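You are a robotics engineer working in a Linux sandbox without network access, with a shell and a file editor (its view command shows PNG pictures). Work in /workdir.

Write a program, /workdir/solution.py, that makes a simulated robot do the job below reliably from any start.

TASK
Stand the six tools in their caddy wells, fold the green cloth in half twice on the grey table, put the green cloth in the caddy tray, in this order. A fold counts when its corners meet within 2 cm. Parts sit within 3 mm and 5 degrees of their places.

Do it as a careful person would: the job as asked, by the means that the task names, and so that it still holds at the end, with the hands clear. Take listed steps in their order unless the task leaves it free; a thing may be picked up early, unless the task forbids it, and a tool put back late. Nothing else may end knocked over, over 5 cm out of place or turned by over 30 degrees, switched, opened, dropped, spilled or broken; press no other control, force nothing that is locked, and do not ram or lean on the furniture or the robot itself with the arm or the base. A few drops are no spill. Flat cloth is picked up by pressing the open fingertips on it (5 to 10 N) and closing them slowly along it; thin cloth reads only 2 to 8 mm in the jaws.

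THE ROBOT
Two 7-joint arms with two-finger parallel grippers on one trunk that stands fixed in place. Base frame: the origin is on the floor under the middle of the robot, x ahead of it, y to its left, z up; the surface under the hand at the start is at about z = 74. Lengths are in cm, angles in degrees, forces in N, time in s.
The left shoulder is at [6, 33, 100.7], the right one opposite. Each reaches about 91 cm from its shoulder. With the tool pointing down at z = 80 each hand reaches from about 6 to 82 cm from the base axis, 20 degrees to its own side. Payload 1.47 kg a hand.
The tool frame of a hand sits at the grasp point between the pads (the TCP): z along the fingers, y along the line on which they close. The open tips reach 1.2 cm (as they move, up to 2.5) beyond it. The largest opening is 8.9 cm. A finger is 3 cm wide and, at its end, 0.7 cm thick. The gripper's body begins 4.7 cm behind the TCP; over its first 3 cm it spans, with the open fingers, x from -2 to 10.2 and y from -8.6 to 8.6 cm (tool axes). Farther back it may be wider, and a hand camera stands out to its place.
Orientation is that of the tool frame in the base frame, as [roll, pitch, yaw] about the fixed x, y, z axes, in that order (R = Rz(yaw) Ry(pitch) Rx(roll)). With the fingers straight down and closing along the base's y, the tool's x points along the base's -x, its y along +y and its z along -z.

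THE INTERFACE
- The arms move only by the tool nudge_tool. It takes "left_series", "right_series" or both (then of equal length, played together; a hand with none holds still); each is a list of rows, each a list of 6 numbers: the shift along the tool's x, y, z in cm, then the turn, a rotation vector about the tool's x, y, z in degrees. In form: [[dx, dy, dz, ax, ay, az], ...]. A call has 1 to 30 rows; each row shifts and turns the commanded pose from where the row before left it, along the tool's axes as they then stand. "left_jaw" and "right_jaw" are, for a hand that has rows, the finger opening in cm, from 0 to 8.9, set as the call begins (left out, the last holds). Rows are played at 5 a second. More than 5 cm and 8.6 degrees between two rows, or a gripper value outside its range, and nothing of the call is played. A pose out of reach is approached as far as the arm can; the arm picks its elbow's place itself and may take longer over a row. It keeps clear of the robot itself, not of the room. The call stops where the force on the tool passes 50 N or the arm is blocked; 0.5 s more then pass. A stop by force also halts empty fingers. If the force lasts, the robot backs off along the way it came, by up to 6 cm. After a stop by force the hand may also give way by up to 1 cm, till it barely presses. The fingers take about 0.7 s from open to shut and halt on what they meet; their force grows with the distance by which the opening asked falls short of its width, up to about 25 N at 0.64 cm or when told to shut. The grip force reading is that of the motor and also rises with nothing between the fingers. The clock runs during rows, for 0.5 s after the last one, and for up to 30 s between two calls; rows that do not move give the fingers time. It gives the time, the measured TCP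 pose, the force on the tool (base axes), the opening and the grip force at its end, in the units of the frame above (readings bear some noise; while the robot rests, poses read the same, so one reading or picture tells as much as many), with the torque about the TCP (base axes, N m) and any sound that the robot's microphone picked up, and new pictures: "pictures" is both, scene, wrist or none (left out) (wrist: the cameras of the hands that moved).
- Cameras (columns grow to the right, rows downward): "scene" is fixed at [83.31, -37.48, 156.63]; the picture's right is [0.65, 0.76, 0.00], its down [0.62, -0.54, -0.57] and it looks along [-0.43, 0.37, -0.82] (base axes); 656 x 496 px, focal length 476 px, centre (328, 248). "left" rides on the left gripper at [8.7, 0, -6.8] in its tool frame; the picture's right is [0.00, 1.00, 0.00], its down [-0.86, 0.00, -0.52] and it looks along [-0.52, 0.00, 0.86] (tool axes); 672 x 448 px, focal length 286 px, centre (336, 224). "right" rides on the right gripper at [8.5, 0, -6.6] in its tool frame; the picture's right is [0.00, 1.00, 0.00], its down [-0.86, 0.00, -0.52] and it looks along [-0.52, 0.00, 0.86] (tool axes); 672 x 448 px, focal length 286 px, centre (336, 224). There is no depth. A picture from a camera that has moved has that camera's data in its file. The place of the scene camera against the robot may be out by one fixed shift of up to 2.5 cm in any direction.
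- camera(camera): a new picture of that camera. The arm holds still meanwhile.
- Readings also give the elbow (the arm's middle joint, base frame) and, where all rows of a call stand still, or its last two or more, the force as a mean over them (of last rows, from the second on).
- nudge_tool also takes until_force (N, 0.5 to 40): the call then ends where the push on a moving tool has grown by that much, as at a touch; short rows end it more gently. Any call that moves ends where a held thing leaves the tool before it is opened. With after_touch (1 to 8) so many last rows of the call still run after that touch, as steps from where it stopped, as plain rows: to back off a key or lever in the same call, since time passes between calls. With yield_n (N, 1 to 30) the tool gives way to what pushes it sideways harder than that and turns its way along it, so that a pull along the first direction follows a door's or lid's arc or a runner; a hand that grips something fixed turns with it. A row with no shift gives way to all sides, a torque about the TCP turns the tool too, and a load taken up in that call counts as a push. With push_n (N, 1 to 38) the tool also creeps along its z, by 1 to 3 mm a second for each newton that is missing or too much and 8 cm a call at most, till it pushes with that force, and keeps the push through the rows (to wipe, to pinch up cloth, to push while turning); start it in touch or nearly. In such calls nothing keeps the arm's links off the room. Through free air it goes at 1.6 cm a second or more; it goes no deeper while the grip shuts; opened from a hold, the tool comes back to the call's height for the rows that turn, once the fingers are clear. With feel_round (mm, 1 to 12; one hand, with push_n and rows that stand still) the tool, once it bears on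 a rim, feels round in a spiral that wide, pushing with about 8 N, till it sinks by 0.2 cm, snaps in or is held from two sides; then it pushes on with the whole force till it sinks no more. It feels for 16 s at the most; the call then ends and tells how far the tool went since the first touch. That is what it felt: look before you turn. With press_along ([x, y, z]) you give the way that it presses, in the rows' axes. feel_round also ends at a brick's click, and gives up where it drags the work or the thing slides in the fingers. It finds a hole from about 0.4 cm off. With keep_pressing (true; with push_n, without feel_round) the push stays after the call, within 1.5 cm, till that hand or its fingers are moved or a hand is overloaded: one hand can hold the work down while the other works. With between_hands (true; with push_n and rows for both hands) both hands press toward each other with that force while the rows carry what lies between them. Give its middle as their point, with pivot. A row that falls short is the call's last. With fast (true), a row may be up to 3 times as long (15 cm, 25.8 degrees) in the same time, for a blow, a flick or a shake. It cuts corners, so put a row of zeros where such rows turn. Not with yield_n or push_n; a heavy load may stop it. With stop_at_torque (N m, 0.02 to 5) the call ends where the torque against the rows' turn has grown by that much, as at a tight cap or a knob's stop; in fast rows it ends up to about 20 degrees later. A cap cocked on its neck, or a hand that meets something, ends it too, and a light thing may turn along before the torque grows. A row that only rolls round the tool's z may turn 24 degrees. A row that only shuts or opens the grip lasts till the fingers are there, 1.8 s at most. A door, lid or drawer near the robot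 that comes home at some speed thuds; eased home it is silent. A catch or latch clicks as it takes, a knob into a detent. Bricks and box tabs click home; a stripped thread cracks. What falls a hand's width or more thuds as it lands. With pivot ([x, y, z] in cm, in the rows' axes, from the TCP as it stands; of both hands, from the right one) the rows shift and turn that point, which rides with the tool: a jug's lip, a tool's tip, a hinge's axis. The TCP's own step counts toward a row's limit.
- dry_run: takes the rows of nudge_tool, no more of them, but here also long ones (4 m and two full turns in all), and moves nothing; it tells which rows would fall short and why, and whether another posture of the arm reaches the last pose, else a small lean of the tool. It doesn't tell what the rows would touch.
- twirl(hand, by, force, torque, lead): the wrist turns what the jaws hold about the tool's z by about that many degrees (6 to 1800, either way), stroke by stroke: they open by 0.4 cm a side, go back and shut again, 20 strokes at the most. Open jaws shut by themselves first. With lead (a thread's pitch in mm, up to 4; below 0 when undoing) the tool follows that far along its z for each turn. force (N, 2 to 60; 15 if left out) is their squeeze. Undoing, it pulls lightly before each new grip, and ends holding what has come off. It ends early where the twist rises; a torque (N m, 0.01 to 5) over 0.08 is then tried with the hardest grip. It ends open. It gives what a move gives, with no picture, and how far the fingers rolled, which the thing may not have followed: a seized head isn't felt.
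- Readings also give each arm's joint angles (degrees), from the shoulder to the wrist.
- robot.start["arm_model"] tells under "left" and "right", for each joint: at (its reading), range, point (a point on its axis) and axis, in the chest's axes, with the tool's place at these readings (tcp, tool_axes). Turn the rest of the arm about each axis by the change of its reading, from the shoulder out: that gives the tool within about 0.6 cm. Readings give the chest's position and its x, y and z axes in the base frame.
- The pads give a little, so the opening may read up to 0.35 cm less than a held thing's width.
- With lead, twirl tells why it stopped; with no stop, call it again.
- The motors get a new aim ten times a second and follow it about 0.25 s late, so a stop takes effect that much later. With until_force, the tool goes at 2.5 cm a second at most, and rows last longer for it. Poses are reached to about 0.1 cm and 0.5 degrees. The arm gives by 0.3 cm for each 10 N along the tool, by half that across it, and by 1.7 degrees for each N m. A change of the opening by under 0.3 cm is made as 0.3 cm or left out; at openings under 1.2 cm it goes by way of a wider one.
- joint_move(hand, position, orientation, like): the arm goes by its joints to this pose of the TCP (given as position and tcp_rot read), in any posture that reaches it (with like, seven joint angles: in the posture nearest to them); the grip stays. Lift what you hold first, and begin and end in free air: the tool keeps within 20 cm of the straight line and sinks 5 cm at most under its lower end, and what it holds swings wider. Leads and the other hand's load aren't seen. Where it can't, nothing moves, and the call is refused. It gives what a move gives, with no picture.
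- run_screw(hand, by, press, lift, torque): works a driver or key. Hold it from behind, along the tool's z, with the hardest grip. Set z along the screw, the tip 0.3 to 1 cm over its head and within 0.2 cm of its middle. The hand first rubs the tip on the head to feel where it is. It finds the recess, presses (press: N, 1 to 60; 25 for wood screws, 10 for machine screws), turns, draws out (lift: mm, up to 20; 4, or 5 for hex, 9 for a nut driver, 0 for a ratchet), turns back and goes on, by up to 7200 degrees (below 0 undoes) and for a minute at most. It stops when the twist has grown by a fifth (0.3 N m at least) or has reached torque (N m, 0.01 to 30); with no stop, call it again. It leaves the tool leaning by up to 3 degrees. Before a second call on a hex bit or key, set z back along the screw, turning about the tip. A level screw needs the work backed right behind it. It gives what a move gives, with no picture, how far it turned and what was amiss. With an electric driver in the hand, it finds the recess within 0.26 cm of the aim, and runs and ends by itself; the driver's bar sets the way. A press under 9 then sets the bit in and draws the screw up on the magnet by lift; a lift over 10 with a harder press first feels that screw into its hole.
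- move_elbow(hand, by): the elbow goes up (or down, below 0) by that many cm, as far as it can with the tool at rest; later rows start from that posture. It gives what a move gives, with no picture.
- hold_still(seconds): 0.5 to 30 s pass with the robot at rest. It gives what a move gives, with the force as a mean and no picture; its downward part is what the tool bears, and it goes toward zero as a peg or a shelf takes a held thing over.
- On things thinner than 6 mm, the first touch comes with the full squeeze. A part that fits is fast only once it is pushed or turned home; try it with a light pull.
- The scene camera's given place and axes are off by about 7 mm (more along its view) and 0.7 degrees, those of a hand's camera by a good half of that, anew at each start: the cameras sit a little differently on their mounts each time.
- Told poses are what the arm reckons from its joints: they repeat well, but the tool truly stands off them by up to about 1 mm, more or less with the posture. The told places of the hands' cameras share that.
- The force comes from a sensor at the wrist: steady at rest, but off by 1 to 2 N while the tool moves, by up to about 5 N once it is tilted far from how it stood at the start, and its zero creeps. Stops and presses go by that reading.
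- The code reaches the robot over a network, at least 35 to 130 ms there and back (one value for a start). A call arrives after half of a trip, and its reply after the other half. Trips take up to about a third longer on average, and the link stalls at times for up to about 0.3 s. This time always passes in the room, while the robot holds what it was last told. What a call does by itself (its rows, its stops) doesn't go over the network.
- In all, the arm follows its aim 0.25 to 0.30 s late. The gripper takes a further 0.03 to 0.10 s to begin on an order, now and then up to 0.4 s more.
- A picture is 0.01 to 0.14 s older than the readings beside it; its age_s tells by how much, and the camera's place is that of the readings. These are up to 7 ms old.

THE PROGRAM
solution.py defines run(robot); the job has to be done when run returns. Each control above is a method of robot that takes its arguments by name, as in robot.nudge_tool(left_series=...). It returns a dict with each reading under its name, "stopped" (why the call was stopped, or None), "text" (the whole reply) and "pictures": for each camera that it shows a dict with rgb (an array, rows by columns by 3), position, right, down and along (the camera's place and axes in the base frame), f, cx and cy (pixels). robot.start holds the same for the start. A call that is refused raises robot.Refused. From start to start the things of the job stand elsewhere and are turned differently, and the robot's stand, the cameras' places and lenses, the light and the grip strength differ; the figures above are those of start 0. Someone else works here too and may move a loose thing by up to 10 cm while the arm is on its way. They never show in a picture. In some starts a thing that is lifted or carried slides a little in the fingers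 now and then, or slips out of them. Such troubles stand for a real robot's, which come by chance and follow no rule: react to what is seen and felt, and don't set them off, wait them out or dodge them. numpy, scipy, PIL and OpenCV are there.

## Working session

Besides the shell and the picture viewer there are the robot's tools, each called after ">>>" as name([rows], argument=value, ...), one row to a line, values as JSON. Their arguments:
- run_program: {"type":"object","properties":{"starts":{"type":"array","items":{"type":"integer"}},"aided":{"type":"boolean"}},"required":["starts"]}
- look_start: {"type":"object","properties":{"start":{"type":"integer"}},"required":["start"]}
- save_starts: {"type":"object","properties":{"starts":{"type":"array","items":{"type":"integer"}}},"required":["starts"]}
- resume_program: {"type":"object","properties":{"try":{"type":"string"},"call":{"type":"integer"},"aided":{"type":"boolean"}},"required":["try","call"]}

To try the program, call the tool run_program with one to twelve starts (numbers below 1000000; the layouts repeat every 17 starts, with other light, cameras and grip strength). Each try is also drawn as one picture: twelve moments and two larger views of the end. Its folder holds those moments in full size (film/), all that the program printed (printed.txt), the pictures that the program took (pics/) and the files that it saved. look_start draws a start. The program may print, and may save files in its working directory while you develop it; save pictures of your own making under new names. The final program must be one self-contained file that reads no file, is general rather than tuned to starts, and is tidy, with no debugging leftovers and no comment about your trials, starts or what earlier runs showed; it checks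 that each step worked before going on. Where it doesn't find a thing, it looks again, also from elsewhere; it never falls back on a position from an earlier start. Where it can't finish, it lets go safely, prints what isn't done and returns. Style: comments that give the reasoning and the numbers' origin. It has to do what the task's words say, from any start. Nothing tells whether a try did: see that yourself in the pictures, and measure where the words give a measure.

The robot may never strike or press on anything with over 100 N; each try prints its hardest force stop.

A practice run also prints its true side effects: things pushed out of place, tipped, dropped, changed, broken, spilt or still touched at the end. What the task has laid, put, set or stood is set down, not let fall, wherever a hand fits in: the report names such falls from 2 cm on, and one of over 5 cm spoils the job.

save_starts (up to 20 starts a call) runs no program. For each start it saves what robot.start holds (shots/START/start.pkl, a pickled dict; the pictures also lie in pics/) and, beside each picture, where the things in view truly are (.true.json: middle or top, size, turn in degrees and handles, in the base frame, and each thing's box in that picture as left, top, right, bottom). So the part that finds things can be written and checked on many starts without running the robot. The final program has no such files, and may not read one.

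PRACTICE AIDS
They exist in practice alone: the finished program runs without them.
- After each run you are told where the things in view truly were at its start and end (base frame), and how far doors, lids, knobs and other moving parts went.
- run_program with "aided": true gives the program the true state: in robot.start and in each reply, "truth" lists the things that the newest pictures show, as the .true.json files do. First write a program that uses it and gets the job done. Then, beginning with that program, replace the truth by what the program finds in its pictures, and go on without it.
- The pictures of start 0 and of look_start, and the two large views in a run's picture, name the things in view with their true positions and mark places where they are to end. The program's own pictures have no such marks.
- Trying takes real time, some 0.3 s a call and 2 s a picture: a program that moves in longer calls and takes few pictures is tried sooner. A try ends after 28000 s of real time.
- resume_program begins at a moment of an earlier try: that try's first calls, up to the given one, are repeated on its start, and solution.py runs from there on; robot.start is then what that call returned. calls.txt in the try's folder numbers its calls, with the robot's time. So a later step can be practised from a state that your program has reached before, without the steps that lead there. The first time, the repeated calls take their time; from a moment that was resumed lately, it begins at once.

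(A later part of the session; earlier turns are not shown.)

>>> run_program(starts=[0,1,3,5], aided=true)

```text
start 0: the program ran to its end; ended at 258 s after 80 calls; force stops 0; side effects: none; picture: runs/009_start0/film.png
truly, at the start (base frame, cm): putty pot middle [41.5, 10.2, 76.9], turned -91.0 degrees; lens fluid bottle middle [42.1, 17.2, 77.4], turned -91.0 degrees; air blower middle [32.6, 14.3, 79.8], turned -91.0 degrees; red lens brush middle [32.2, 20.8, 78.8], turned -91.0 degrees; screen spray middle [33.0, 7.6, 79.5], turned -91.0 degrees; swab tube middle [41.2, 22.5, 78.5], turned -91.0 degrees; green cloth middle [52.0, -23.1, 75.6], its own corners [[56.9, -13.6, 74.1], [49.6, -18.9, 74.1], [45.6, -36.6, 74.1], [61.5, -19.9, 74.1]], 27% lying open; grey table top [63.5, -37.2, 74.0], turned -90.0 degrees; caddy tray top [37.4, 14.8, 74.4], turned -91.0 degrees; cleaning caddy middle [42.4, 14.7, 75.2], turned -91.0 degrees; thumb nut middle [51.3, 44.2, 83.6], turned -90.0 degrees; scrap tray middle [53.5, 35.5, 75.2], turned -90.0 degrees; battery cell middle [51.3, 47.1, 78.1], turned -90.0 degrees; contact lid middle [51.3, 50.5, 82.2], turned -90.0 degrees; cell frame middle [51.3, 50.5, 81.0], turned -90.0 degrees; scorched cell middle [51.3, 49.4, 78.1], turned -90.0 degrees
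truly, at the end (base frame, cm): putty pot middle [54.3, 8.1, 76.9], turned -94.0 degrees; lens fluid bottle middle [50.0, 20.8, 77.4], turned -124.0 degrees; air blower middle [54.6, 14.4, 79.8], turned -91.0 degrees; red lens brush middle [49.7, 14.7, 78.8], turned -90.0 degrees; screen spray middle [55.0, 20.4, 79.5], turned -84.0 degrees; swab tube middle [49.2, 8.5, 78.5], turned -94.0 degrees; green cloth middle [52.0, -23.1, 75.6], its own corners [[56.9, -13.6, 74.1], [49.6, -18.9, 74.1], [45.6, -36.6, 74.1], [61.5, -19.9, 74.1]], 27% lying open; grey table top [63.5, -37.2, 74.0], turned -90.0 degrees; caddy tray top [37.5, 15.2, 74.4], turned -94.0 degrees; cleaning caddy middle [42.4, 14.9, 75.2], turned -94.0 degrees; scrap tray middle [53.5, 35.5, 75.2], turned -90.0 degrees; thumb nut middle [51.3, 44.2, 83.6], turned -90.0 degrees
[]

start 1: the program ran to its end; ended at 275 s after 111 calls; force stops 0; side effects: none; picture: runs/009_start1/film.png
truly, at the start (base frame, cm): putty pot middle [45.2, 3.5, 76.9], turned 52.0 degrees; lens fluid bottle middle [40.5, -1.7, 77.4], turned 52.0 degrees; air blower middle [49.8, -5.2, 79.8], turned 52.0 degrees; red lens brush middle [46.2, -10.6, 78.8], turned 52.0 degrees; screen spray middle [53.5, 0.4, 79.5], turned 52.0 degrees; swab tube middle [38.0, -6.5, 78.5], turned 52.0 degrees; green cloth middle [36.2, -38.8, 76.1], its own corners [[42.7, -30.0, 74.1], [33.1, -36.1, 74.1], [27.5, -49.4, 74.1], [42.8, -38.8, 74.2]], 19% lying open; grey table top [58.5, -47.2, 74.0], turned -90.0 degrees; caddy tray top [45.7, -2.7, 74.4], turned 52.0 degrees; cleaning caddy middle [41.8, 0.4, 75.2], turned 52.0 degrees; thumb nut middle [46.3, 34.2, 83.6], turned -90.0 degrees; scrap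 tray middle [48.5, 25.5, 75.2], turned -90.0 degrees; battery cell middle [46.3, 37.1, 78.1], turned -90.0 degrees; contact lid middle [46.3, 40.5, 82.2], turned -90.0 degrees; cell frame middle [46.3, 40.5, 81.0], turned -90.0 degrees; powerpack base middle [46.3, 40.5, 79.0], turned -90.0 degrees
truly, at the end (base frame, cm): putty pot middle [35.4, 12.4, 76.9], turned 53.0 degrees; lens fluid bottle middle [32.0, -0.5, 77.4], turned 91.0 degrees; air blower middle [31.5, 7.2, 79.8], turned 49.0 degrees; red lens brush middle [35.5, 4.3, 78.8], turned 53.0 degrees; screen spray middle [27.9, 2.4, 79.5], turned 53.0 degrees; swab tube middle [39.3, 9.4, 78.5], turned 53.0 degrees; green cloth middle [36.2, -38.8, 76.1], its own corners [[42.7, -30.0, 74.1], [33.1, -36.1, 74.1], [27.5, -49.4, 74.1], [42.8, -38.8, 74.2]], 19% lying open; grey table top [58.5, -47.2, 74.0], turned -90.0 degrees; caddy tray top [45.5, -2.7, 74.4], turned 53.0 degrees; cleaning caddy middle [41.5, 0.3, 75.2], turned 53.0 degrees; scrap tray middle [48.5, 25.5, 75.2], turned -90.0 degrees; powerpack base middle [46.3, 40.5, 79.0], turned -90.0 degrees
setback the air blower isn't where it was 46
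setback the air blower isn't where it was 52
setback the fingers missed the air blower 90
setback the air blower isn't where it was 95
setback the fingers missed the air blower 102
setback the fingers missed the air blower 109
['air blower']

start 3: the program ran to its end; ended at 226 s after 77 calls; force stops 0; side effects: none; picture: runs/009_start3/film.png
truly, at the start (base frame, cm): putty pot middle [44.9, 8.7, 76.9], turned 94.0 degrees; lens fluid bottle middle [44.9, 1.7, 77.4], turned 94.0 degrees; air blower middle [54.1, 5.4, 79.8], turned 94.0 degrees; red lens brush middle [55.1, -1.0, 78.8], turned 94.0 degrees; screen spray middle [53.1, 12.1, 79.5], turned 94.0 degrees; swab tube middle [46.3, -3.5, 78.5], turned 94.0 degrees; green cloth middle [39.2, -26.8, 75.6], its own corners [[46.1, -18.1, 74.1], [37.2, -22.1, 74.1], [29.3, -36.1, 74.1], [47.8, -25.8, 74.2]], 25% lying open; grey table top [58.5, -42.2, 74.0], turned -90.0 degrees; caddy tray top [49.4, 4.6, 74.4], turned 94.0 degrees; cleaning caddy middle [44.4, 4.2, 75.2], turned 94.0 degrees; scrap tray middle [48.5, 30.5, 75.2], turned -90.0 degrees; thumb nut middle [46.3, 39.2, 83.6], turned -90.0 degrees; battery cell middle [46.3, 42.1, 78.1], turned -90.0 degrees; contact lid middle [46.3, 45.5, 82.2], turned -90.0 degrees; cell frame middle [46.3, 45.5, 81.0], turned -90.0 degrees; powerpack base middle [46.3, 45.5, 79.0], turned -90.0 degrees
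truly, at the end (base frame, cm): putty pot middle [31.5, 9.0, 76.9], turned 94.0 degrees; lens fluid bottle middle [37.4, -3.0, 77.4], turned 54.0 degrees; air blower middle [31.9, 2.6, 79.8], turned 97.0 degrees; red lens brush middle [36.9, 3.1, 78.8], turned 94.0 degrees; screen spray middle [32.4, -3.4, 79.5], turned 94.0 degrees; swab tube middle [36.5, 9.4, 78.5], turned 92.0 degrees; green cloth middle [39.2, -26.8, 75.6], its own corners [[46.1, -18.1, 74.1], [37.2, -22.1, 74.1], [29.3, -36.1, 74.1], [47.8, -25.8, 74.2]], 25% lying open; grey table top [58.5, -42.2, 74.0], turned -90.0 degrees; caddy tray top [49.0, 4.3, 74.4], turned 94.0 degrees; cleaning caddy middle [44.0, 4.0, 75.2], turned 94.0 degrees; scrap tray middle [48.5, 30.5, 75.2], turned -90.0 degrees
[]

start 5: the program ran to its end; ended at 200 s after 76 calls; force stops 0; side effects: none; picture: runs/009_start5/film.png
truly, at the start (base frame, cm): putty pot middle [39.1, -3.0, 76.9], turned -87.0 degrees; lens fluid bottle middle [39.3, 4.0, 77.4], turned -87.0 degrees; air blower middle [29.9, 0.6, 79.8], turned -87.0 degrees; red lens brush middle [29.1, 7.0, 78.8], turned -87.0 degrees; screen spray middle [30.7, -6.1, 79.5], turned -87.0 degrees; swab tube middle [38.1, 9.2, 78.5], turned -87.0 degrees; green cloth middle [39.4, -24.9, 76.0], its own corners [[46.9, -17.4, 74.6], [37.9, -21.9, 74.1], [34.9, -37.3, 74.1], [45.3, -22.1, 74.1]], 23% lying open; grey table top [58.5, -42.2, 74.0], turned -90.0 degrees; caddy tray top [34.7, 1.3, 74.4], turned -87.0 degrees; cleaning caddy middle [39.7, 1.5, 75.2], turned -87.0 degrees; scrap tray middle [48.5, 30.5, 75.2], turned -90.0 degrees; thumb nut middle [46.3, 39.2, 83.6], turned -90.0 degrees; battery cell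 middle [46.3, 42.1, 78.1], turned -90.0 degrees; contact lid middle [46.3, 45.5, 82.2], turned -90.0 degrees; cell frame middle [46.3, 45.5, 81.0], turned -90.0 degrees
truly, at the end (base frame, cm): putty pot middle [52.0, -4.0, 76.9], turned -87.0 degrees; lens fluid bottle middle [46.6, 8.3, 77.4], turned -132.0 degrees; air blower middle [51.7, 2.5, 79.8], turned -87.0 degrees; red lens brush middle [46.8, 2.3, 78.8], turned -87.0 degrees; screen spray middle [51.4, 8.5, 79.5], turned -87.0 degrees; swab tube middle [47.1, -4.1, 78.5], turned -87.0 degrees; green cloth middle [39.4, -24.9, 76.0], its own corners [[46.9, -17.4, 74.6], [37.9, -21.9, 74.1], [34.9, -37.3, 74.1], [45.3, -22.1, 74.1]], 23% lying open; caddy tray top [34.6, 1.3, 74.4], turned -87.0 degrees; cleaning caddy middle [39.6, 1.5, 75.2], turned -87.0 degrees; thumb nut middle [46.3, 39.2, 83.6], turned -90.0 degrees; scrap tray middle [48.5, 30.5, 75.2], turned -90.0 degrees; battery cell middle [46.3, 42.1, 78.1], turned -90.0 degrees; contact lid middle [46.3, 45.5, 82.2], turned -90.0 degrees; cell frame middle [46.3, 45.5, 81.0], turned -90.0 degrees
[]
```

```bash
cd /workdir; cut -c1-260 runs/009_start0/log.txt | grep -v "locate\|cloth" | head -150
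```

```text
  #1 nudge w4 t4.7   | r [32.98, -47.04, 104.04, -150.3, 0.22, 0.01] 20 F[0.2, 0.0, -0.1] g8.87 0.1 j7 -30.7
  #2 nudge w9 t10.7 left_jaw=8.9  | l [39.9, 6.97, 109.03, 180.09, 13.8, -0.08] 27 F[0.1, 0.2, 0.0] g8.87 0.2 j7 38.3
spot 0.7868726 [ 42.8  14.6 270. ]
  #3 nudge w13 t14.5   | l [29.98, 45.03, 104.02, 119.8, 0.22, 0.01] 11 F[0.0, -0.2, 0.2] g8.87 0.1 j7 -57.7
  #4 nudge w18 t19.0 right_jaw=8.9  | r [51.89, 13.64, 91.86, -22.4, -0.13, -0.05] 19 F[0.1, -0.3, 0.1] g8.87 0.1 j7 -118.5
  #5 nudge w24 t23.6 right_jaw=8.9  | r [49.08, 3.44, 101.07, -132.85, 13.32, 14.79] 19 F[-0.1, -0.3, 0.1] g8.87 0.2 j7 -10.5
  #6 nudge w27 t25.8 right_jaw=8.9  | r [42.97, 17.6, 91.9, -132.6, 0.07, -0.07] 7 F[0.1, 0.2, 0.0] g8.87 0.0 j7 -4.0
  #7 nudge w32 t29.8 right_jaw=8.9  | r [48.73, 16.71, 92.07, -242.7, 0.18, -0.13] 16 F[0.0, -0.3, -0.2] g8.87 0.2 j7 96.2
calibrated right [ 42.15  14.71 268.84] [-0.53  0.17 -1.35 -0.24 -0.16  0.28] 0.7726750861079219
  #8 nudge w37 t34.4   | r [33.18, -47.04, 103.87, -149.7, -0.17, 0.48] 18 F[0.0, -0.2, 0.0] g8.87 0.0 j7 -1.0
  #9 nudge w41 t37.5 left_jaw=8.9  | l [50.83, 16.34, 91.99, 47.1, 0.0, -0.0] 12 F[0.3, 0.2, 0.1] g8.87 0.1 j7 -114.9
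  #10 nudge w46 t42.1 left_jaw=8.9  | l [38.33, 11.61, 101.08, 156.7, 18.46, -7.95] 19 F[0.2, 0.3, 0.0] g8.87 0.1 j7 22.0
  #11 nudge w49 t44.3 left_jaw=8.9  | l [49.67, 21.97, 91.96, 156.8, -0.04, -0.09] 7 F[0.1, 0.1, 0.2] g8.87 0.0 j7 -8.0
  #12 nudge w53 t48.3 left_jaw=8.9  | l [49.05, 12.13, 91.94, 266.9, -0.09, 0.11] 16 F[0.2, 0.2, 0.1] g8.87 0.0 j7 111.7
calibrated left [ 42.39  14.78 269.11] [-0.16  0.22  0.14 -0.39  0.1   0.19] 0.6377314814814815
  #13 nudge w56 t50.5 left_jaw=8.9  | l [34.41, 18.28, 100.01, 269.0, 0.0, 0.2] 7 F[0.1, 0.0, -0.1] g8.87 0.0 j7 126.2
  #14 nudge w59 t52.6 left_jaw=8.9  | l [50.49, 18.08, 100.02, 269.4, 0.3, -0.1] 7 F[0.0, 0.0, -0.3] g8.87 0.2 j7 108.9
follow [ 42.45  14.82 268.85] 0.7647058823529411 0.9809782608695652
  search putty pot 0.949939648383218 [41.5  10.11 74.4 ] [0. 0. 1.]
  search screen spray 0.8191452114412788 [32.9   7.67 74.4 ] [0. 0. 1.]
  search air blower 0.933161067580986 [32.5  14.42 74.4 ] [0. 0. 1.]
  search lens fluid bottle 0.4349810797148619 [23.1  -8.95 74.64] [-0.99 -0.14 -0.09]
  search red lens brush 0.851882256155357 [32.09 20.98 74.4 ] [0. 0. 1.]
  search swab tube 0.8076733379858365 [41.21 22.69 74.4 ] [0. 0. 1.]
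== putty pot
yaws 255.0 255.0 1.1927998690999737 1.1927998690999737
  #15 nudge w63 t55.8 left_jaw=6.6  | l [41.43, 10.09, 88.06, 254.9, -0.25, -0.14] 7 F[0.2, 0.2, 0.0] g6.6 0.1 j7 109.2
  pick 88.0 0.9727664758973372 [41.49 10.27 74.4 ] [-0.01  0.16  0.  ] T [41.5, 10.2, 76.9] 0
  #16 nudge w70 t61.1 until_force=4  | l [41.47, 10.23, 77.26, 255.0, -0.24, -0.14] 9 F[0.2, 0.1, 0.2] g6.6 0.1 j7 102.1
  pick 77.30000000000001 0.9771370191830824 [41.49 10.27 74.4 ] [0. 0. 0.] T [41.5, 10.2, 76.9] 0
  #17 nudge w72 t62.9 left_jaw=4.1  | l [41.47, 10.23, 77.3, 255.0, -0.24, -0.14] 1 F[0.3, 0.1, 0.0] g4.91 24.5 j7 102.2
  #18 nudge w76 t64.4   | l [41.49, 10.28, 80.34, 255.0, 0.15, 0.17] 4 F[-0.1, 0.2, -0.8] g4.91 24.9 j7 105.8
  in hand 0.9835094253272628 [ 0.99  0.08 -0.   -0.   -0.  ] [ 0.99  0.16  0.   -0.09 -0.  ] [ 0.99  0.12  0.   -0.16  0.08] tips [41.49 10.28 80.34] T [41.5, 10.3, 79.9] 0
  #19 nudge w80 t67.0   | l [54.5, 8.54, 80.1, 255.0, 0.39, -0.1] 9 F[0.0, 0.1, -0.6] g4.91 24.6 j7 92.8
  in hand 0.9746462035503227 [0.98 0.14 0.   0.   0.  ] [ 0.99  0.24  0.   -0.11  0.  ] [ 0.99  0.22  0.   -0.15  0.04] tips [54.5   8.54 80.1 ] T [54.5, 8.5, 79.7] 1
follow [ 42.38  14.86 269.09] 0.7439024390243902 0.8047337278106509
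  well [54.53  8.56 74.4 ] [-0.05  0.1 ]
  #20 nudge w85 t70.6 until_force=4 TOUCH | l [54.57, 8.48, 77.31, 255.0, -0.24, -0.14] 14 F[0.3, -0.1, 0.3] g4.91 24.1 j7 91.4
  depth 0.010030461618242725 [ 0.3 -0.1  0.3]
  #21 nudge w86 t71.9 left_jaw=6.6  | l [54.47, 8.55, 77.3, 255.0, -0.24, -0.14] 1 F[0.0, 0.2, 0.1] g6.6 0.1 j7 91.4
  #22 nudge w88 t74.0   | l [54.48, 8.51, 87.97, 255.1, -0.24, -0.14] 7 F[0.0, 0.1, -0.1] g6.6 0.1 j7 95.4
  #23 nudge w91 t76.4 left_jaw=8.9  | l [34.52, 18.39, 100.04, 268.8, 0.0, 0.1] 9 F[0.1, 0.0, 0.0] g8.87 0.1 j7 125.8
  #24 nudge w94 t78.5 left_jaw=8.9  | l [50.57, 17.9, 99.94, 268.8, -0.1, 0.1] 7 F[0.2, 0.1, 0.0] g8.87 0.1 j7 108.2
follow [ 42.44  14.81 268.81] 0.716931216931217 0.8831521739130435
  search lens fluid bottle 0.5983650065042888 [42.11 17.24 74.4 ] [0. 0. 1.]
== screen spray
yaws 142.5 142.5 1.1368499563667465 1.1368499563667465
  #25 nudge w100 t83.4 left_jaw=4.6  | l [32.9, 7.63, 88.0, 142.7, 0.14, 0.02] 18 F[0.1, 0.1, 0.2] g4.61 0.1 j7 13.0
  pick 88.0 0.8456123923408959 [32.96  7.78 74.4 ] [0.04 0.13 0.  ] T [33.0, 7.6, 79.5] 0
  #26 nudge w104 t88.0 until_force=4  | l [32.98, 7.82, 78.76, 142.2, 0.14, 0.02] 8 F[0.0, 0.2, 0.2] g4.61 0.1 j7 7.1
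  pick 78.80000000000001 0.8762527051638302 [33.01  7.72 74.4 ] [ 0.05 -0.06  0.  ] T [33.0, 7.6, 79.5] 0
  #27 nudge w107 t89.9 left_jaw=2.1  | l [32.98, 7.81, 78.78, 142.2, 0.14, 0.02] 1 F[-0.1, -0.2, 0.3] g2.99 24.5 j7 7.2
  #28 nudge w109 t91.4   | l [32.96, 7.71, 81.82, 142.7, -0.16, -0.38] 4 F[0.0, 0.0, -0.5] g2.99 24.9 j7 9.3
  in hand 0.8439949329302694 [ 0.85  0.05 -0.   -0.   -0.  ] [ 0.88 -0.4  -0.    0.53 -0.  ] [ 0.89 -0.13 -0.    0.72 -0.07] tips [32.96  7.71 81.82] T [33.0, 7.6, 82.6] 1
  #29 nudge w115 t95.2   | l [54.81, 20.97, 81.56, 142.6, 0.06, 0.08] 15 F[0.0, -0.1, -0.6] g2.96 24.4 j7 -35.5
  in hand 0.7332957450523034 [ 0.8   0.36  0.   -0.   -0.  ] [ 0.89 -0.48 -0.    1.03 -0.  ] [ 0.9  -0.12 -0.    1.18 -0.08] tips [54.81 20.97 81.56] T [54.9, 20.9, 81.9] 0
follow [ 42.29  14.75 268.89] 0.6 0.5586854460093896
  well [54.77 20.98 74.4 ] [-0.16 -0.05]
  #30 nudge w119 t97.0 until_force=4 TOUCH | l [54.74, 20.96, 80.99, 142.6, -0.02, 0.14] 14 F[-0.3, 0.3, -0.1] g2.96 24.7 j7 -35.8
  depth 2.1900076154277457 [-0.3  0.3 -0.1]
  #31 nudge w152 t115.6 push_n=8 feel_round=4  | l [54.76, 20.99, 79.15, 142.9, 0.06, 0.08] 3 F[-0.2, 0.4, 8.6] g2.96 24.3 j7 -36.0
      > the left tool went since the first touch: [0.0, 0.04, 0.0]
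  depth 0.3500038077167744 [-0.2  0.4  8.6]
  #32 nudge w155 t117.1 left_jaw=4.6  | l [54.74, 20.97, 79.14, 142.9, -0.04, 0.28] 1 F[0.2, 0.1, 0.4] g4.56 0.1 j7 -35.7
  #33 nudge w157 t119.0   | l [54.56, 21.21, 87.66, 142.4, -0.04, 0.28] 6 F[0.2, 0.0, 0.2] g4.56 0.0 j7 -30.2
  #34 nudge w160 t121.1 left_jaw=8.9  | l [45.95, 22.7, 99.97, 178.8, -0.2, -0.2] 7 F[0.1, 0.1, 0.1] g8.87 0.1 j7 20.2
  #35 nudge w162 t123.0 left_jaw=8.9  | l [45.65, 6.76, 99.92, 178.8, 0.0, 0.1] 6 F[0.0, 0.1, 0.2] g8.87 0.1 j7 32.6
follow [ 42.29  15.18 267.04] 0.6460807600950119 0.8535122736982177
== air blower
yaws 120.0 120.0 1.1705999999999999 1.1705999999999999
  #36 nudge w166 t125.9 left_jaw=5.6  | l [32.3, 15.24, 88.03, 120.0, 0.22, 0.01] 10 F[0.1, 0.2, 0.2] g5.56 0.1 j7 -12.3
  pick 88.0 0.9520854094810841 [32.56 15.22 74.4 ] [ 0.3  -0.02  0.  ] T [32.6, 15.1, 79.8] 0
  #37 nudge w172 t130.7 until_force=4  | l [32.56, 15.28, 78.47, 120.1, 0.17, 0.1] 8 F[0.0, 0.0, 0.1] g5.56 0.0 j7 -16.3
  pick 78.5 0.9762790919525416 [32.63 15.13 74.4 ] [ 0.07 -0.08  0.  ] T [32.6, 15.1, 79.8] 0
  #38 nudge w175 t132.6 left_jaw=3.1  | l [32.56, 15.28, 78.49, 120.1, 0.17, 0.1] 1 F[0.2, 0.2, 0.2] g3.49 10.9 j7 -16.3
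  #39 nudge w178 t134.1   | l [32.53, 15.15, 81.51, 120.1, -0.21, -0.24] 4 F[0.1, 0.1, -0.1] g3.49 10.8 j7 -15.3
  in hand 0.9528550026771565 [ 0.95  0.03  0.   -0.    0.  ] [ 0.96 -0.18 -0.    0.27  0.  ] [ 0.97 -0.46  0.    1.26 -0.14] tips [32.53 15.15 81.51] T [32.6, 15.0, 82.9] 1
  #40 nudge w184 t137.7   | l [54.5, 14.96, 81.28, 119.9, -0.01, 0.22] 14 F[0.2, 0.0, -0.3] g3.43 10.0 j7 -52.3
  in hand 0.9379245356595238 [ 0.96  0.26  0.   -0.   -0.  ] [ 0.96  0.03  0.    0.31 -0.  ] [ 0.97 -0.15 -0.    1.09 -0.11] tips [54.5  14.96 81.28] T [54.6, 14.8, 82.4] 0
follow [ 42.35  15.17 267.07] 0.863013698630137 0.5807860262008734
  well [54.49 14.96 74.4 ] [ 0.07 -0.  ]
  #41 nudge w187 t139.8 until_force=4 TOUCH | l [54.49, 14.87, 80.13, 119.9, -0.01, 0.22] 14 F[0.1, 0.4, 0.3] g3.43 10.0 j7 -52.9
  depth 1.6300190385491078 [0.1 0.4 0.3]
  #42 nudge w192 t142.8 push_n=8 feel_round=4 stopped in row 3 (left hand): it sank and bears again, or is held from two sides; the comm | l [54.45, 14.97, 78.64, 119.5, -0.4, -0.11] 3 F[-0.2, 0.5, 0.9] g3.43 9.6 j7 -54.6
      > the left tool went since the first touch: [-0.03, 0.06, -1.47]
  depth 0.14006473086050164 [-0.2  0.5  0.9]
  #43 nudge w194 t143.8 left_jaw=5.6  | l [54.45, 14.96, 78.64, 119.5, -0.4, -0.11] 1 F[0.2, 0.1, 0.1] g5.56 0.0 j7 -54.6
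  #44 nudge w196 t145.7   | l [54.49, 14.92, 88.05, 119.5, -0.4, -0.11] 6 F[-0.1, 0.0, -0.2] g5.56 0.1 j7 -48.6
  #45 nudge w199 t147.8 left_jaw=8.9  | l [50.09, 11.46, 99.93, 87.1, 0.1, -0.01] 7 F[0.2, 0.1, -0.1] g8.84 0.1 j7 -68.0
  #46 nudge w202 t149.7 left_jaw=8.9  | l [34.23, 12.36, 99.98, 86.8, -0.09, 0.21] 6 F[0.2, -0.1, 0.1] g8.84 0.1 j7 -46.9
follow [ 42.43  15.17 267.31] 0.6822157434402333 0.7839673913043479
== lens fluid bottle
yaws 67.5 37.5 1.1903499127334265 0.6190315464389149
  #47 nudge w205 t151.8 left_jaw=3.2  | l [42.12, 17.76, 88.01, 67.7, -0.24, -0.33] 6 F[0.1, 0.2, 0.1] g3.16 0.0 j7 -81.6
  pick 88.0 0.7499315571897592 [42.29 17.75 74.4 ] [ 0.05 -0.1   0.  ] T [42.3, 17.6, 77.4] 0
  #48 nudge w211 t157.1 until_force=4  | l [42.32, 17.78, 77.08, 67.7, 0.04, 0.09] 9 F[0.2, 0.3, 0.1] g3.16 0.1 j7 -94.4
  pick 77.10000000000001 0.7745206536316953 [42.28 17.7  74.4 ] [-0.   -0.05  0.  ] T [42.3, 17.6, 77.4] 0
  #49 nudge w212 t158.2 left_jaw=0.7000000000000001  | l [42.32, 17.78, 77.08, 67.2, 0.04, 0.09] 1 F[0.2, 0.3, 0.0] g1.6 17.5 j7 -94.9
  #50 nudge w215 t159.7   | l [42.3, 17.79, 80.08, 67.7, 0.04, 0.09] 4 F[0.2, 0.1, -0.2] g1.6 18.3 j7 -88.9
  in hand 0.5841255465103308 [ 0.59  0.06  0.   -0.    0.  ] [ 0.59  0.04 -0.    0.03  0.  ] [ 0.59  0.06 -0.   -0.04  0.01] tips [42.3  17.79 80.08] T [42.2, 17.6, 80.5] 0
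  #51 nudge w218 t161.9   | l [49.85, 21.18, 79.93, 37.7, 0.1, -0.3] 7 F[-0.1, 0.0, -0.1] g1.6 18.6 j7 -137.8
  in hand 0.7593269828246109 [ 0.81  0.15  0.   -0.    0.  ] [0.81 0.08 0.   0.08 0.  ] [ 0.81  0.08  0.    0.13 -0.01] tips [49.85 21.18 79.93] T [49.7, 21.0, 80.3] 0
follow [ 42.38  15.04 267.52] 0.5846153846153846 0.7079207920792079
  well [49.92 21.25 74.4 ] [-0.06 -0.1 ]
  #52 nudge w223 t165.4 until_force=4 TOUCH | l [49.98, 21.25, 77.08, 37.3, -0.22, -0.04] 14 F[0.3, 0.2, 0.6] g1.6 17.9 j7 -141.5
  depth -0.019980961450897894 [0.3 0.2 0.6]
  #53 nudge w225 t166.7 left_jaw=3.2  | l [49.98, 21.26, 77.07, 37.3, 0.06, 0.42] 1 F[0.0, 0.0, 0.0] g3.2 0.0 j7 -140.9
  #54 nudge w227 t168.8   | l [49.99, 21.33, 88.02, 37.3, 0.2, 0.4] 7 F[-0.2, 0.0, 0.1] g3.2 0.0 j7 -128.7
  #55 nudge w230 t170.8 left_jaw=8.9  | l [44.14, 6.67, 99.99, 34.0, -0.03, -0.14] 7 F[0.1, 0.2, 0.1] g8.84 0.2 j7 -110.0
  #56 nudge w233 t172.9 left_jaw=8.9  | l [35.26, 20.01, 100.0, 34.0, 0.03, -0.22] 7 F[0.2, 0.0, 0.1] g8.84 0.0 j7 -104.9
follow [ 42.51  15.16 267.18] 0.6716981132075471 0.7175141242937852
== red lens brush
  #57 nudge w236 t176.2   | l [30.02, 44.99, 104.16, 120.0, -0.36, 0.02] 12 F[0.2, 0.0, 0.1] g8.84 0.1 j7 -58.6
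yaws -7.5 -7.5 1.12885 1.12885
  #58 nudge w243 t181.8 right_jaw=3.6  | r [32.38, 21.97, 88.01, -7.4, -0.04, -0.3] 20 F[0.0, 0.1, -0.1] g3.6 0.1 j7 -111.8
  pick 88.0 0.8973329906137583 [32.25 21.61 74.4 ] [-0.19 -0.41  0.  ] T [32.5, 21.6, 78.8] 0
  #59 nudge w249 t186.8 until_force=4  | r [32.28, 21.71, 77.76, -7.5, -0.05, 0.41] 8 F[0.1, 0.0, 0.0] g3.6 0.2 j7 -113.4
  pick 77.80000000000001 0.864477567004005 [31.94 21.65 74.4 ] [-0.3   0.04  0.  ] T [32.5, 21.6, 78.8] 0
  #60 nudge w250 t188.2 right_jaw=1.1  | r [32.28, 21.72, 77.78, -7.5, -0.05, 0.41] 1 F[0.0, 0.1, 0.2] g2.01 18.8 j7 -113.4
  #61 nudge w254 t189.6   | r [32.26, 21.6, 80.86, -7.4, 0.1, -0.01] 4 F[0.3, 0.0, -0.3] g2.01 18.8 j7 -112.6
  in hand 0.8190518171030652 [ 0.83  0.23 -0.   -0.    0.  ] [ 0.89 -0.88  0.    1.85  0.  ] [ 0.91 -0.26  0.    0.38  0.12] tips [32.26 21.6  80.86] T [32.5, 21.6, 81.9] 1
  #62 nudge w258 t192.8   | r [49.66, 15.16, 80.56, -7.4, -0.0, -0.0] 12 F[0.0, 0.1, -0.1] g1.96 19.1 j7 -129.6
  in hand 0.9371288941345107 [ 0.95  0.15 -0.    0.   -0.  ] [ 0.95  0.19 -0.   -0.08 -0.  ] [ 0.96  0.34  0.   -0.12 -0.23] tips [49.66 15.16 80.56] T [49.9, 15.1, 81.5] 0
follow [ 42.17  15.16 266.48] 0.6770833333333334 0.7586206896551724
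  well [49.72 15.21 74.4 ] [-0.34 -0.09]
  #63 nudge w262 t194.8 until_force=4 TOUCH | r [49.68, 15.18, 79.96, -7.4, 0.1, -0.01] 14 F[0.3, 0.2, 0.3] g1.96 18.9 j7 -129.6
  depth 2.1600038077167625 [0.3 0.2 0.3]
  #64 nudge w278 t203.4 push_n=8 feel_round=4 stopped in row 3 (right hand): it sank and bears again, or is held from two sides; the com | r [49.15, 15.12, 77.98, -7.9, -0.72, -0.1] 3 F[0.3, 0.2, 0.4] g1.96 19.1 j7 -128.8
      > the right tool went since the first touch: [-0.55, -0.12, -1.96]
  depth 0.18020180556770526 [0.3 0.2 0.4]
  #65 nudge w280 t204.5 right_jaw=3.6  | r [49.14, 15.1, 77.97, -7.9, -0.71, -0.0] 1 F[0.1, 0.0, -0.3] g3.6 0.0 j7 -128.9
  #66 nudge w282 t206.6   | r [49.12, 15.12, 88.02, -8.0, -0.69, 0.1] 7 F[0.2, -0.1, -0.3] g3.6 0.1 j7 -127.4
  #67 nudge w285 t208.6 right_jaw=8.9  | r [38.16, 7.59, 99.94, -7.0, 0.12, 0.19] 7 F[-0.1, 0.0, -0.4] g8.84 0.0 j7 -122.2
  #68 nudge w288 t210.8 right_jaw=8.9  | r [40.2, 23.5, 99.94, -7.06, 1.88, 2.99] 7 F[-0.1, -0.3, 0.3] g8.84 0.0 j7 -116.0
follow [ 42.5   14.94 266.46] 0.4856396866840731 0.7292380403637723
== swab tube
  #69 nudge w292 t215.7   | r [32.91, -47.02, 103.69, -150.0, 0.26, 0.15] 20 F[0.5, -0.1, 0.1] g8.84 0.1 j7 -33.7
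yaws 180.0 180.0 1.1699502618002517 0.7962750623812307
  #70 nudge w296 t218.4 left_jaw=4.2  | l [41.47, 22.96, 87.92, 180.0, -0.3, 0.1] 10 F[0.1, 0.2, 0.1] g4.2 0.1 j7 17.5
  pick 88.0 0.8499818286686958 [41.71 23.04 74.4 ] [0.2  0.11 0.  ] T [41.7, 22.9, 78.5] 0
  #71 nudge w301 t222.9 until_force=4  | l [41.76, 23.02, 79.08, 180.0, 0.2, -0.2] 7 F[0.3, 0.2, 0.0] g4.2 0.0 j7 15.6
  pick 79.0 0.7488034805824134 [41.68 23.01 74.4 ] [-0.03 -0.02  0.  ] T [41.7, 22.9, 78.5] 0
  #72 nudge w303 t224.8 left_jaw=1.7000000000000002  | l [41.77, 23.02, 79.1, 179.9, 0.2, -0.2] 1 F[0.3, 0.1, 0.0] g2.57 24.3 j7 15.6
  #73 nudge w305 t226.3   | l [41.74, 23.06, 82.01, 180.0, 0.0, -0.0] 4 F[0.3, 0.1, -0.1] g2.57 23.9 j7 16.5
  in hand 0.7486235402391429 [ 0.75 -0.05  0.    0.    0.  ] [ 0.76 -0.38 -0.    0.43  0.  ] [ 0.77 -1.07 -0.    2.05 -0.12] tips [41.74 23.06 82.01] T [41.6, 23.0, 81.4] 1
  #74 nudge w310 t229.2   | l [49.28, 8.45, 81.74, 179.9, -0.0, -0.0] 11 F[0.2, 0.1, -0.3] g2.57 24.3 j7 29.8
  in hand 0.4752486316258244 [0.48 0.21 0.   0.   0.  ] [0.48 0.17 0.   0.04 0.  ] [ 0.58 -0.57 -0.    1.29  0.25] tips [49.28  8.45 81.74] T [49.2, 8.4, 81.2] 1
follow [ 42.43  15.17 266.74] 0.7386363636363636 0.7413793103448276
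  well [49.31  8.5  74.4 ] [-0.03  0.26]
  #75 nudge w313 t231.4 until_force=4 TOUCH | l [49.44, 8.54, 80.81, 180.1, 0.2, 0.3] 14 F[0.8, 1.3, -0.2] g2.57 24.6 j7 30.1
```

```bash
cd /workdir; cut -c1-260 runs/009_start1/log.txt | grep -v "cloth" | grep -n "blower\|SETBACK\|pick\|depth\|#4[0-9] \|#5[0-9] \|#9[0-9] " | head -90
```

```text
23:  locate air blower 0.0 None T [49.8, -5.2, 79.8] 0
24:  search air blower 0.944709019384915 [49.82 -5.15 74.4 ] [0. 0. 1.]
34:  pick 88.0 0.9746634271482019 [45.2   3.56 74.4 ] [-0.01  0.01  0.  ] T [45.2, 3.5, 76.9] 0
36:  pick 77.30000000000001 0.9837414058576454 [45.24  3.62 74.4 ] [0.04 0.06 0.  ] T [45.2, 3.5, 76.9] 0
45:  depth 0.04003046161824386 [-0.1  0.2  0.5]
53:  locate air blower 0.945510474555666 [49.79 -5.17 74.4 ] T [49.8, -5.2, 79.8] 0
60:  pick 88.0 0.8283928454446132 [53.6   0.53 74.4 ] [0.06 0.13 0.  ] T [53.5, 0.4, 79.5] 0
62:  pick 78.80000000000001 0.7875366481703665 [53.63  0.58 74.4 ] [0.03 0.04 0.  ] T [53.5, 0.4, 79.5] 0
71:  depth 0.07000761542775535 [-0.3  0.1  0.3]
79:  locate air blower 0.9435410221427728 [49.79 -5.18 74.4 ] T [49.8, -5.2, 79.8] 0
83:== air blower
86:  pick 88.0 0.9599165069226857 [49.9  -5.03 74.4 ] [0.11 0.15 0.  ] T [49.8, -5.2, 79.8] 0
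88:  pick 78.5 0.9734304658049595 [49.92 -4.93 74.4 ] [0.02 0.1  0.  ] T [49.8, -5.2, 79.8] 0
96:  #40 nudge w149 t117.4 until_force=4 TOUCH | l [31.98, 7.71, 80.15, 232.2, 0.16, -0.12] 14 F[-0.3, 0.3, -0.3] g3.49 7.7 j7 95.1
97:  depth 1.65001523085553 [-0.3  0.3 -0.3]
98:  #41 nudge w158 t122.3 push_n=8 feel_round=4 stopped in row 3 (left hand): it sank and bears again, or is held from two sides; the comm | l [32.25, 8.13, 78.98, 231.9, 0.34, -1.03] 3 F[0.2, -0.7, 1.0] g3.49 7.7 j7 93.1
100:  depth 0.4804454784712675 [ 0.2 -0.7  1. ]
101:  #42 nudge w160 t123.6 left_jaw=5.6  | l [32.24, 8.13, 78.97, 231.9, 0.34, -1.03] 1 F[0.1, -0.6, 0.1] g5.62 0.0 j7 93.1
102:  #43 nudge w163 t125.5   | l [32.24, 8.15, 88.02, 231.9, 0.34, -1.03] 6 F[0.2, -0.3, 0.1] g5.62 0.0 j7 91.6
103:  #44 nudge w165 t127.3 left_jaw=8.9  | l [37.62, 8.08, 99.95, 232.5, 0.16, -0.12] 6 F[0.3, -0.5, 0.0] g8.89 0.1 j7 88.8
104:  #45 nudge w167 t129.2 left_jaw=8.9  | l [50.09, -1.81, 99.95, 231.9, -0.38, 0.17] 6 F[0.0, -0.5, -0.1] g8.89 0.0 j7 91.9
108:  locate air blower 0.8242850542796115 [31.81  7.75 74.4 ] T [32.1, 8.1, 80.2] 14
112:== air blower
114:  #46 nudge w171 t131.7 left_jaw=5.6  | l [31.85, 7.73, 87.94, 232.4, 0.16, -0.12] 8 F[-0.1, -0.4, -0.3] g5.62 0.0 j7 93.2
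115:  pick 88.0 0.7525113673389244 [31.87  7.69 76.4 ] [ 0.06 -0.06  2.  ] T [32.1, 8.1, 80.2] 14
116:SETBACK the air blower isn't where it was
117:  #47 nudge w172 t132.8 left_jaw=7.220000000000001  | l [31.85, 7.72, 87.95, 232.4, 0.16, -0.12] 1 F[-0.1, -0.4, -0.1] g7.2 0.0 j7 93.2
118:  #48 nudge w173 t134.2   | l [31.8, 7.76, 92.05, 232.4, 0.24, -0.18] 4 F[-0.1, 0.0, -0.2] g7.2 0.0 j7 93.6
119:  #49 nudge w175 t135.9 left_jaw=8.9  | l [37.27, 7.75, 99.95, 232.9, -0.14, -0.02] 5 F[-0.1, -0.3, -0.1] g8.89 0.2 j7 90.1
120:  #50 nudge w178 t137.8 left_jaw=8.9  | l [49.9, -1.98, 99.98, 232.9, -0.14, -0.02] 6 F[0.0, 0.0, -0.3] g8.89 0.1 j7 93.0
124:  locate air blower 0.783282879205422 [32.14  7.69 76.4 ] T [32.1, 8.1, 80.2] 14
128:== air blower
130:  #51 nudge w181 t140.3 left_jaw=5.6  | l [32.21, 7.68, 87.98, 232.5, 0.24, 0.32] 8 F[0.2, -0.4, 0.1] g5.62 0.0 j7 94.0
131:  pick 88.0 0.7490654128237257 [31.83  7.71 76.4 ] [-0.31  0.02  0.  ] T [32.1, 8.1, 80.2] 14
132:  #52 nudge w186 t144.2 until_force=4  | l [31.85, 7.68, 80.48, 232.5, -0.06, -0.08] 7 F[0.0, -0.3, 0.1] g5.62 0.1 j7 95.0
133:  pick 80.5 0.9087660845887318 [31.79  7.63 74.4 ] [-0.05 -0.08 -2.  ] T [32.1, 8.1, 80.2] 14
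134:SETBACK the air blower isn't where it was
135:  #53 nudge w187 t145.3 left_jaw=7.220000000000001  | l [31.85, 7.67, 80.49, 232.5, 0.02, -0.14] 1 F[-0.1, -0.2, 0.0] g7.2 0.0 j7 95.0
136:  #54 nudge w189 t147.4   | l [31.84, 7.7, 92.01, 232.5, 0.02, -0.14] 7 F[0.1, -0.4, -0.2] g7.2 0.1 j7 93.8
137:  #55 nudge w192 t149.1 left_jaw=8.9  | l [37.22, 7.8, 100.01, 232.9, 0.02, -0.14] 5 F[0.0, -0.2, -0.1] g8.89 0.1 j7 90.2
138:  #56 nudge w194 t151.2 left_jaw=8.9  | l [49.91, -2.02, 99.96, 233.0, 0.02, -0.14] 7 F[0.1, -0.4, -0.2] g8.89 0.1 j7 93.0
142:  locate air blower 0.8240931366989283 [31.83  7.74 74.4 ] T [32.1, 8.1, 80.2] 14
148:  #57 nudge w200 t156.3 left_jaw=3.2  | l [40.28, -1.88, 87.99, 82.2, 0.03, 0.2] 21 F[0.1, -0.5, 0.0] g3.17 0.2 j7 -49.1
149:  pick 88.0 0.8078442238490874 [40.3  -2.01 74.4 ] [-0.03 -0.01  0.  ] T [40.3, -2.0, 77.4] 0
150:  #58 nudge w205 t161.6 until_force=4  | l [40.35, -1.94, 77.17, 82.3, 0.03, 0.2] 9 F[-0.1, -0.3, -0.1] g3.17 0.0 j7 -43.9
151:  pick 77.10000000000001 0.7976796779209248 [40.29 -2.05 74.4 ] [-0.01 -0.04  0.  ] T [40.3, -2.0, 77.4] 0
152:  #59 nudge w206 t162.9 left_jaw=0.7000000000000001  | l [40.35, -1.95, 77.19, 82.8, 0.03, 0.2] 1 F[-0.1, -0.3, 0.1] g1.58 16.9 j7 -43.4
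160:  depth 1.9100076154277588 [-0.3 -0.5 -0.2]
163:  depth 0.08003807704601229 [-0.1 -0.5  0.6]
171:  locate air blower 0.8566019909653929 [32.22  7.26 76.4 ] T [32.0, 8.0, 80.2] 13
178:  pick 88.0 0.8935324090532053 [ 46.19 -10.79  74.4 ] [0.02 0.07 0.  ] T [46.1, -10.9, 78.8] 0
180:  pick 77.80000000000001 0.8126148153119931 [ 46.49 -11.01  74.4 ] [ 0.3  -0.22  0.  ] T [46.1, -10.9, 78.8] 0
189:  depth 0.04001523085551639 [ 0.5 -0.6  0.3]
197:  locate air blower 0.8429756123397254 [32.29  7.29 76.4 ] T [31.9, 8.1, 80.2] 12
204:  pick 88.0 0.8728387629746651 [37.96 -6.82 74.4 ] [ 0.07 -0.04  0.  ] T [37.9, -6.8, 78.5] 0
206:  pick 79.0 0.9083198653711116 [37.91 -6.81 74.4 ] [-0.05  0.01  0.  ] T [37.9, -6.8, 78.5] 0
215:  depth 0.030030461618252957 [ 0.8 -0.9  0.8]
223:  locate air blower 0.845514472118106 [32.2  7.4 76.4] T [31.9, 8.1, 80.2] 12
227:== air blower
230:  pick 88.0 0.7951779311377566 [32.25  7.68 76.4 ] [0.05 0.27 0.  ] T [31.9, 8.1, 80.2] 12
232:  pick 80.5 0.7792935033268186 [32.67  7.56 76.4 ] [ 0.42 -0.11  0.  ] T [31.9, 8.1, 80.2] 12
233:  #90 nudge w304 t233.7 left_jaw=3.1  | l [32.23, 7.65, 80.59, 172.4, 0.01, 0.1] 1 F[0.0, -0.7, 0.3] g3.1 0.0 j7 33.6
234:SETBACK the fingers missed the air blower
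235:  #91 nudge w306 t234.7 left_jaw=4.7  | l [32.23, 7.67, 80.58, 172.4, 0.03, 0.2] 1 F[-0.1, -0.5, -0.1] g4.68 0.1 j7 33.6
236:  #92 nudge w307 t236.8   | l [32.24, 7.65, 91.97, 172.4, 0.11, 0.09] 7 F[-0.1, -0.4, -0.3] g4.68 0.0 j7 30.3
237:  #93 nudge w310 t238.8 left_jaw=8.9  | l [48.93, 4.89, 99.89, 142.9, -0.2, -0.1] 7 F[0.0, -0.4, -0.1] g8.89 0.0 j7 -2.7
238:  #94 nudge w313 t240.9 left_jaw=8.9  | l [39.15, -8.0, 99.99, 143.0, -0.14, -0.02] 7 F[0.0, -0.3, -0.2] g8.89 0.1 j7 16.7
242:  locate air blower 0.831197365207161 [32.53  6.73 76.4 ] T [31.5, 7.2, 79.8] 0
246:== air blower
248:  #95 nudge w316 t243.4 left_jaw=5.6  | l [32.61, 6.75, 88.0, 172.6, 0.27, -0.24] 8 F[0.0, -0.4, -0.4] g5.62 0.1 j7 32.7
249:  pick 88.0 0.8442162448213427 [32.06  7.2  76.4 ] [-0.47  0.46  0.  ] T [31.5, 7.2, 79.8] 0
250:SETBACK the air blower isn't where it was
251:  #96 nudge w317 t244.6 left_jaw=7.220000000000001  | l [32.62, 6.72, 88.01, 172.6, 0.19, -0.12] 1 F[-0.1, -0.5, -0.3] g7.2 0.0 j7 32.7
252:  #97 nudge w318 t245.8   | l [32.6, 6.75, 92.04, 172.6, 0.27, -0.24] 3 F[0.0, -0.5, -0.3] g7.2 0.1 j7 32.1
253:  #98 nudge w321 t247.9 left_jaw=8.9  | l [48.88, 4.79, 99.93, 142.9, -0.18, 0.26] 7 F[0.0, -0.6, -0.2] g8.89 0.1 j7 -2.5
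254:  #99 nudge w324 t249.8 left_jaw=8.9  | l [39.12, -7.95, 100.0, 143.0, 0.28, 0.04] 6 F[-0.1, -0.5, 0.0] g8.89 0.0 j7 16.7
258:  locate air blower 0.8220577242899905 [32.41  6.75 76.4 ] T [31.5, 7.2, 79.8] 0
262:== air blower
265:  pick 88.0 0.848128409597134 [32.1   7.19 76.4 ] [-0.3   0.45  0.  ] T [31.5, 7.2, 79.8] 0
267:  pick 80.5 0.7649695853276861 [32.15  7.25 76.4 ] [0.05 0.05 0.  ] T [31.5, 7.2, 79.8] 0
269:SETBACK the fingers missed the air blower
277:  locate air blower 0.8272420032138149 [32.4  6.7 76.4] T [31.5, 7.2, 79.8] 0
281:== air blower
284:  pick 88.0 0.8479170188494002 [32.08  7.19 76.4 ] [-0.32  0.49  0.  ] T [31.5, 7.2, 79.8] 0
286:  pick 80.5 0.766485124629136 [32.16  7.24 76.4 ] [0.09 0.05 0.  ] T [31.5, 7.2, 79.8] 0
288:SETBACK the fingers missed the air blower
```

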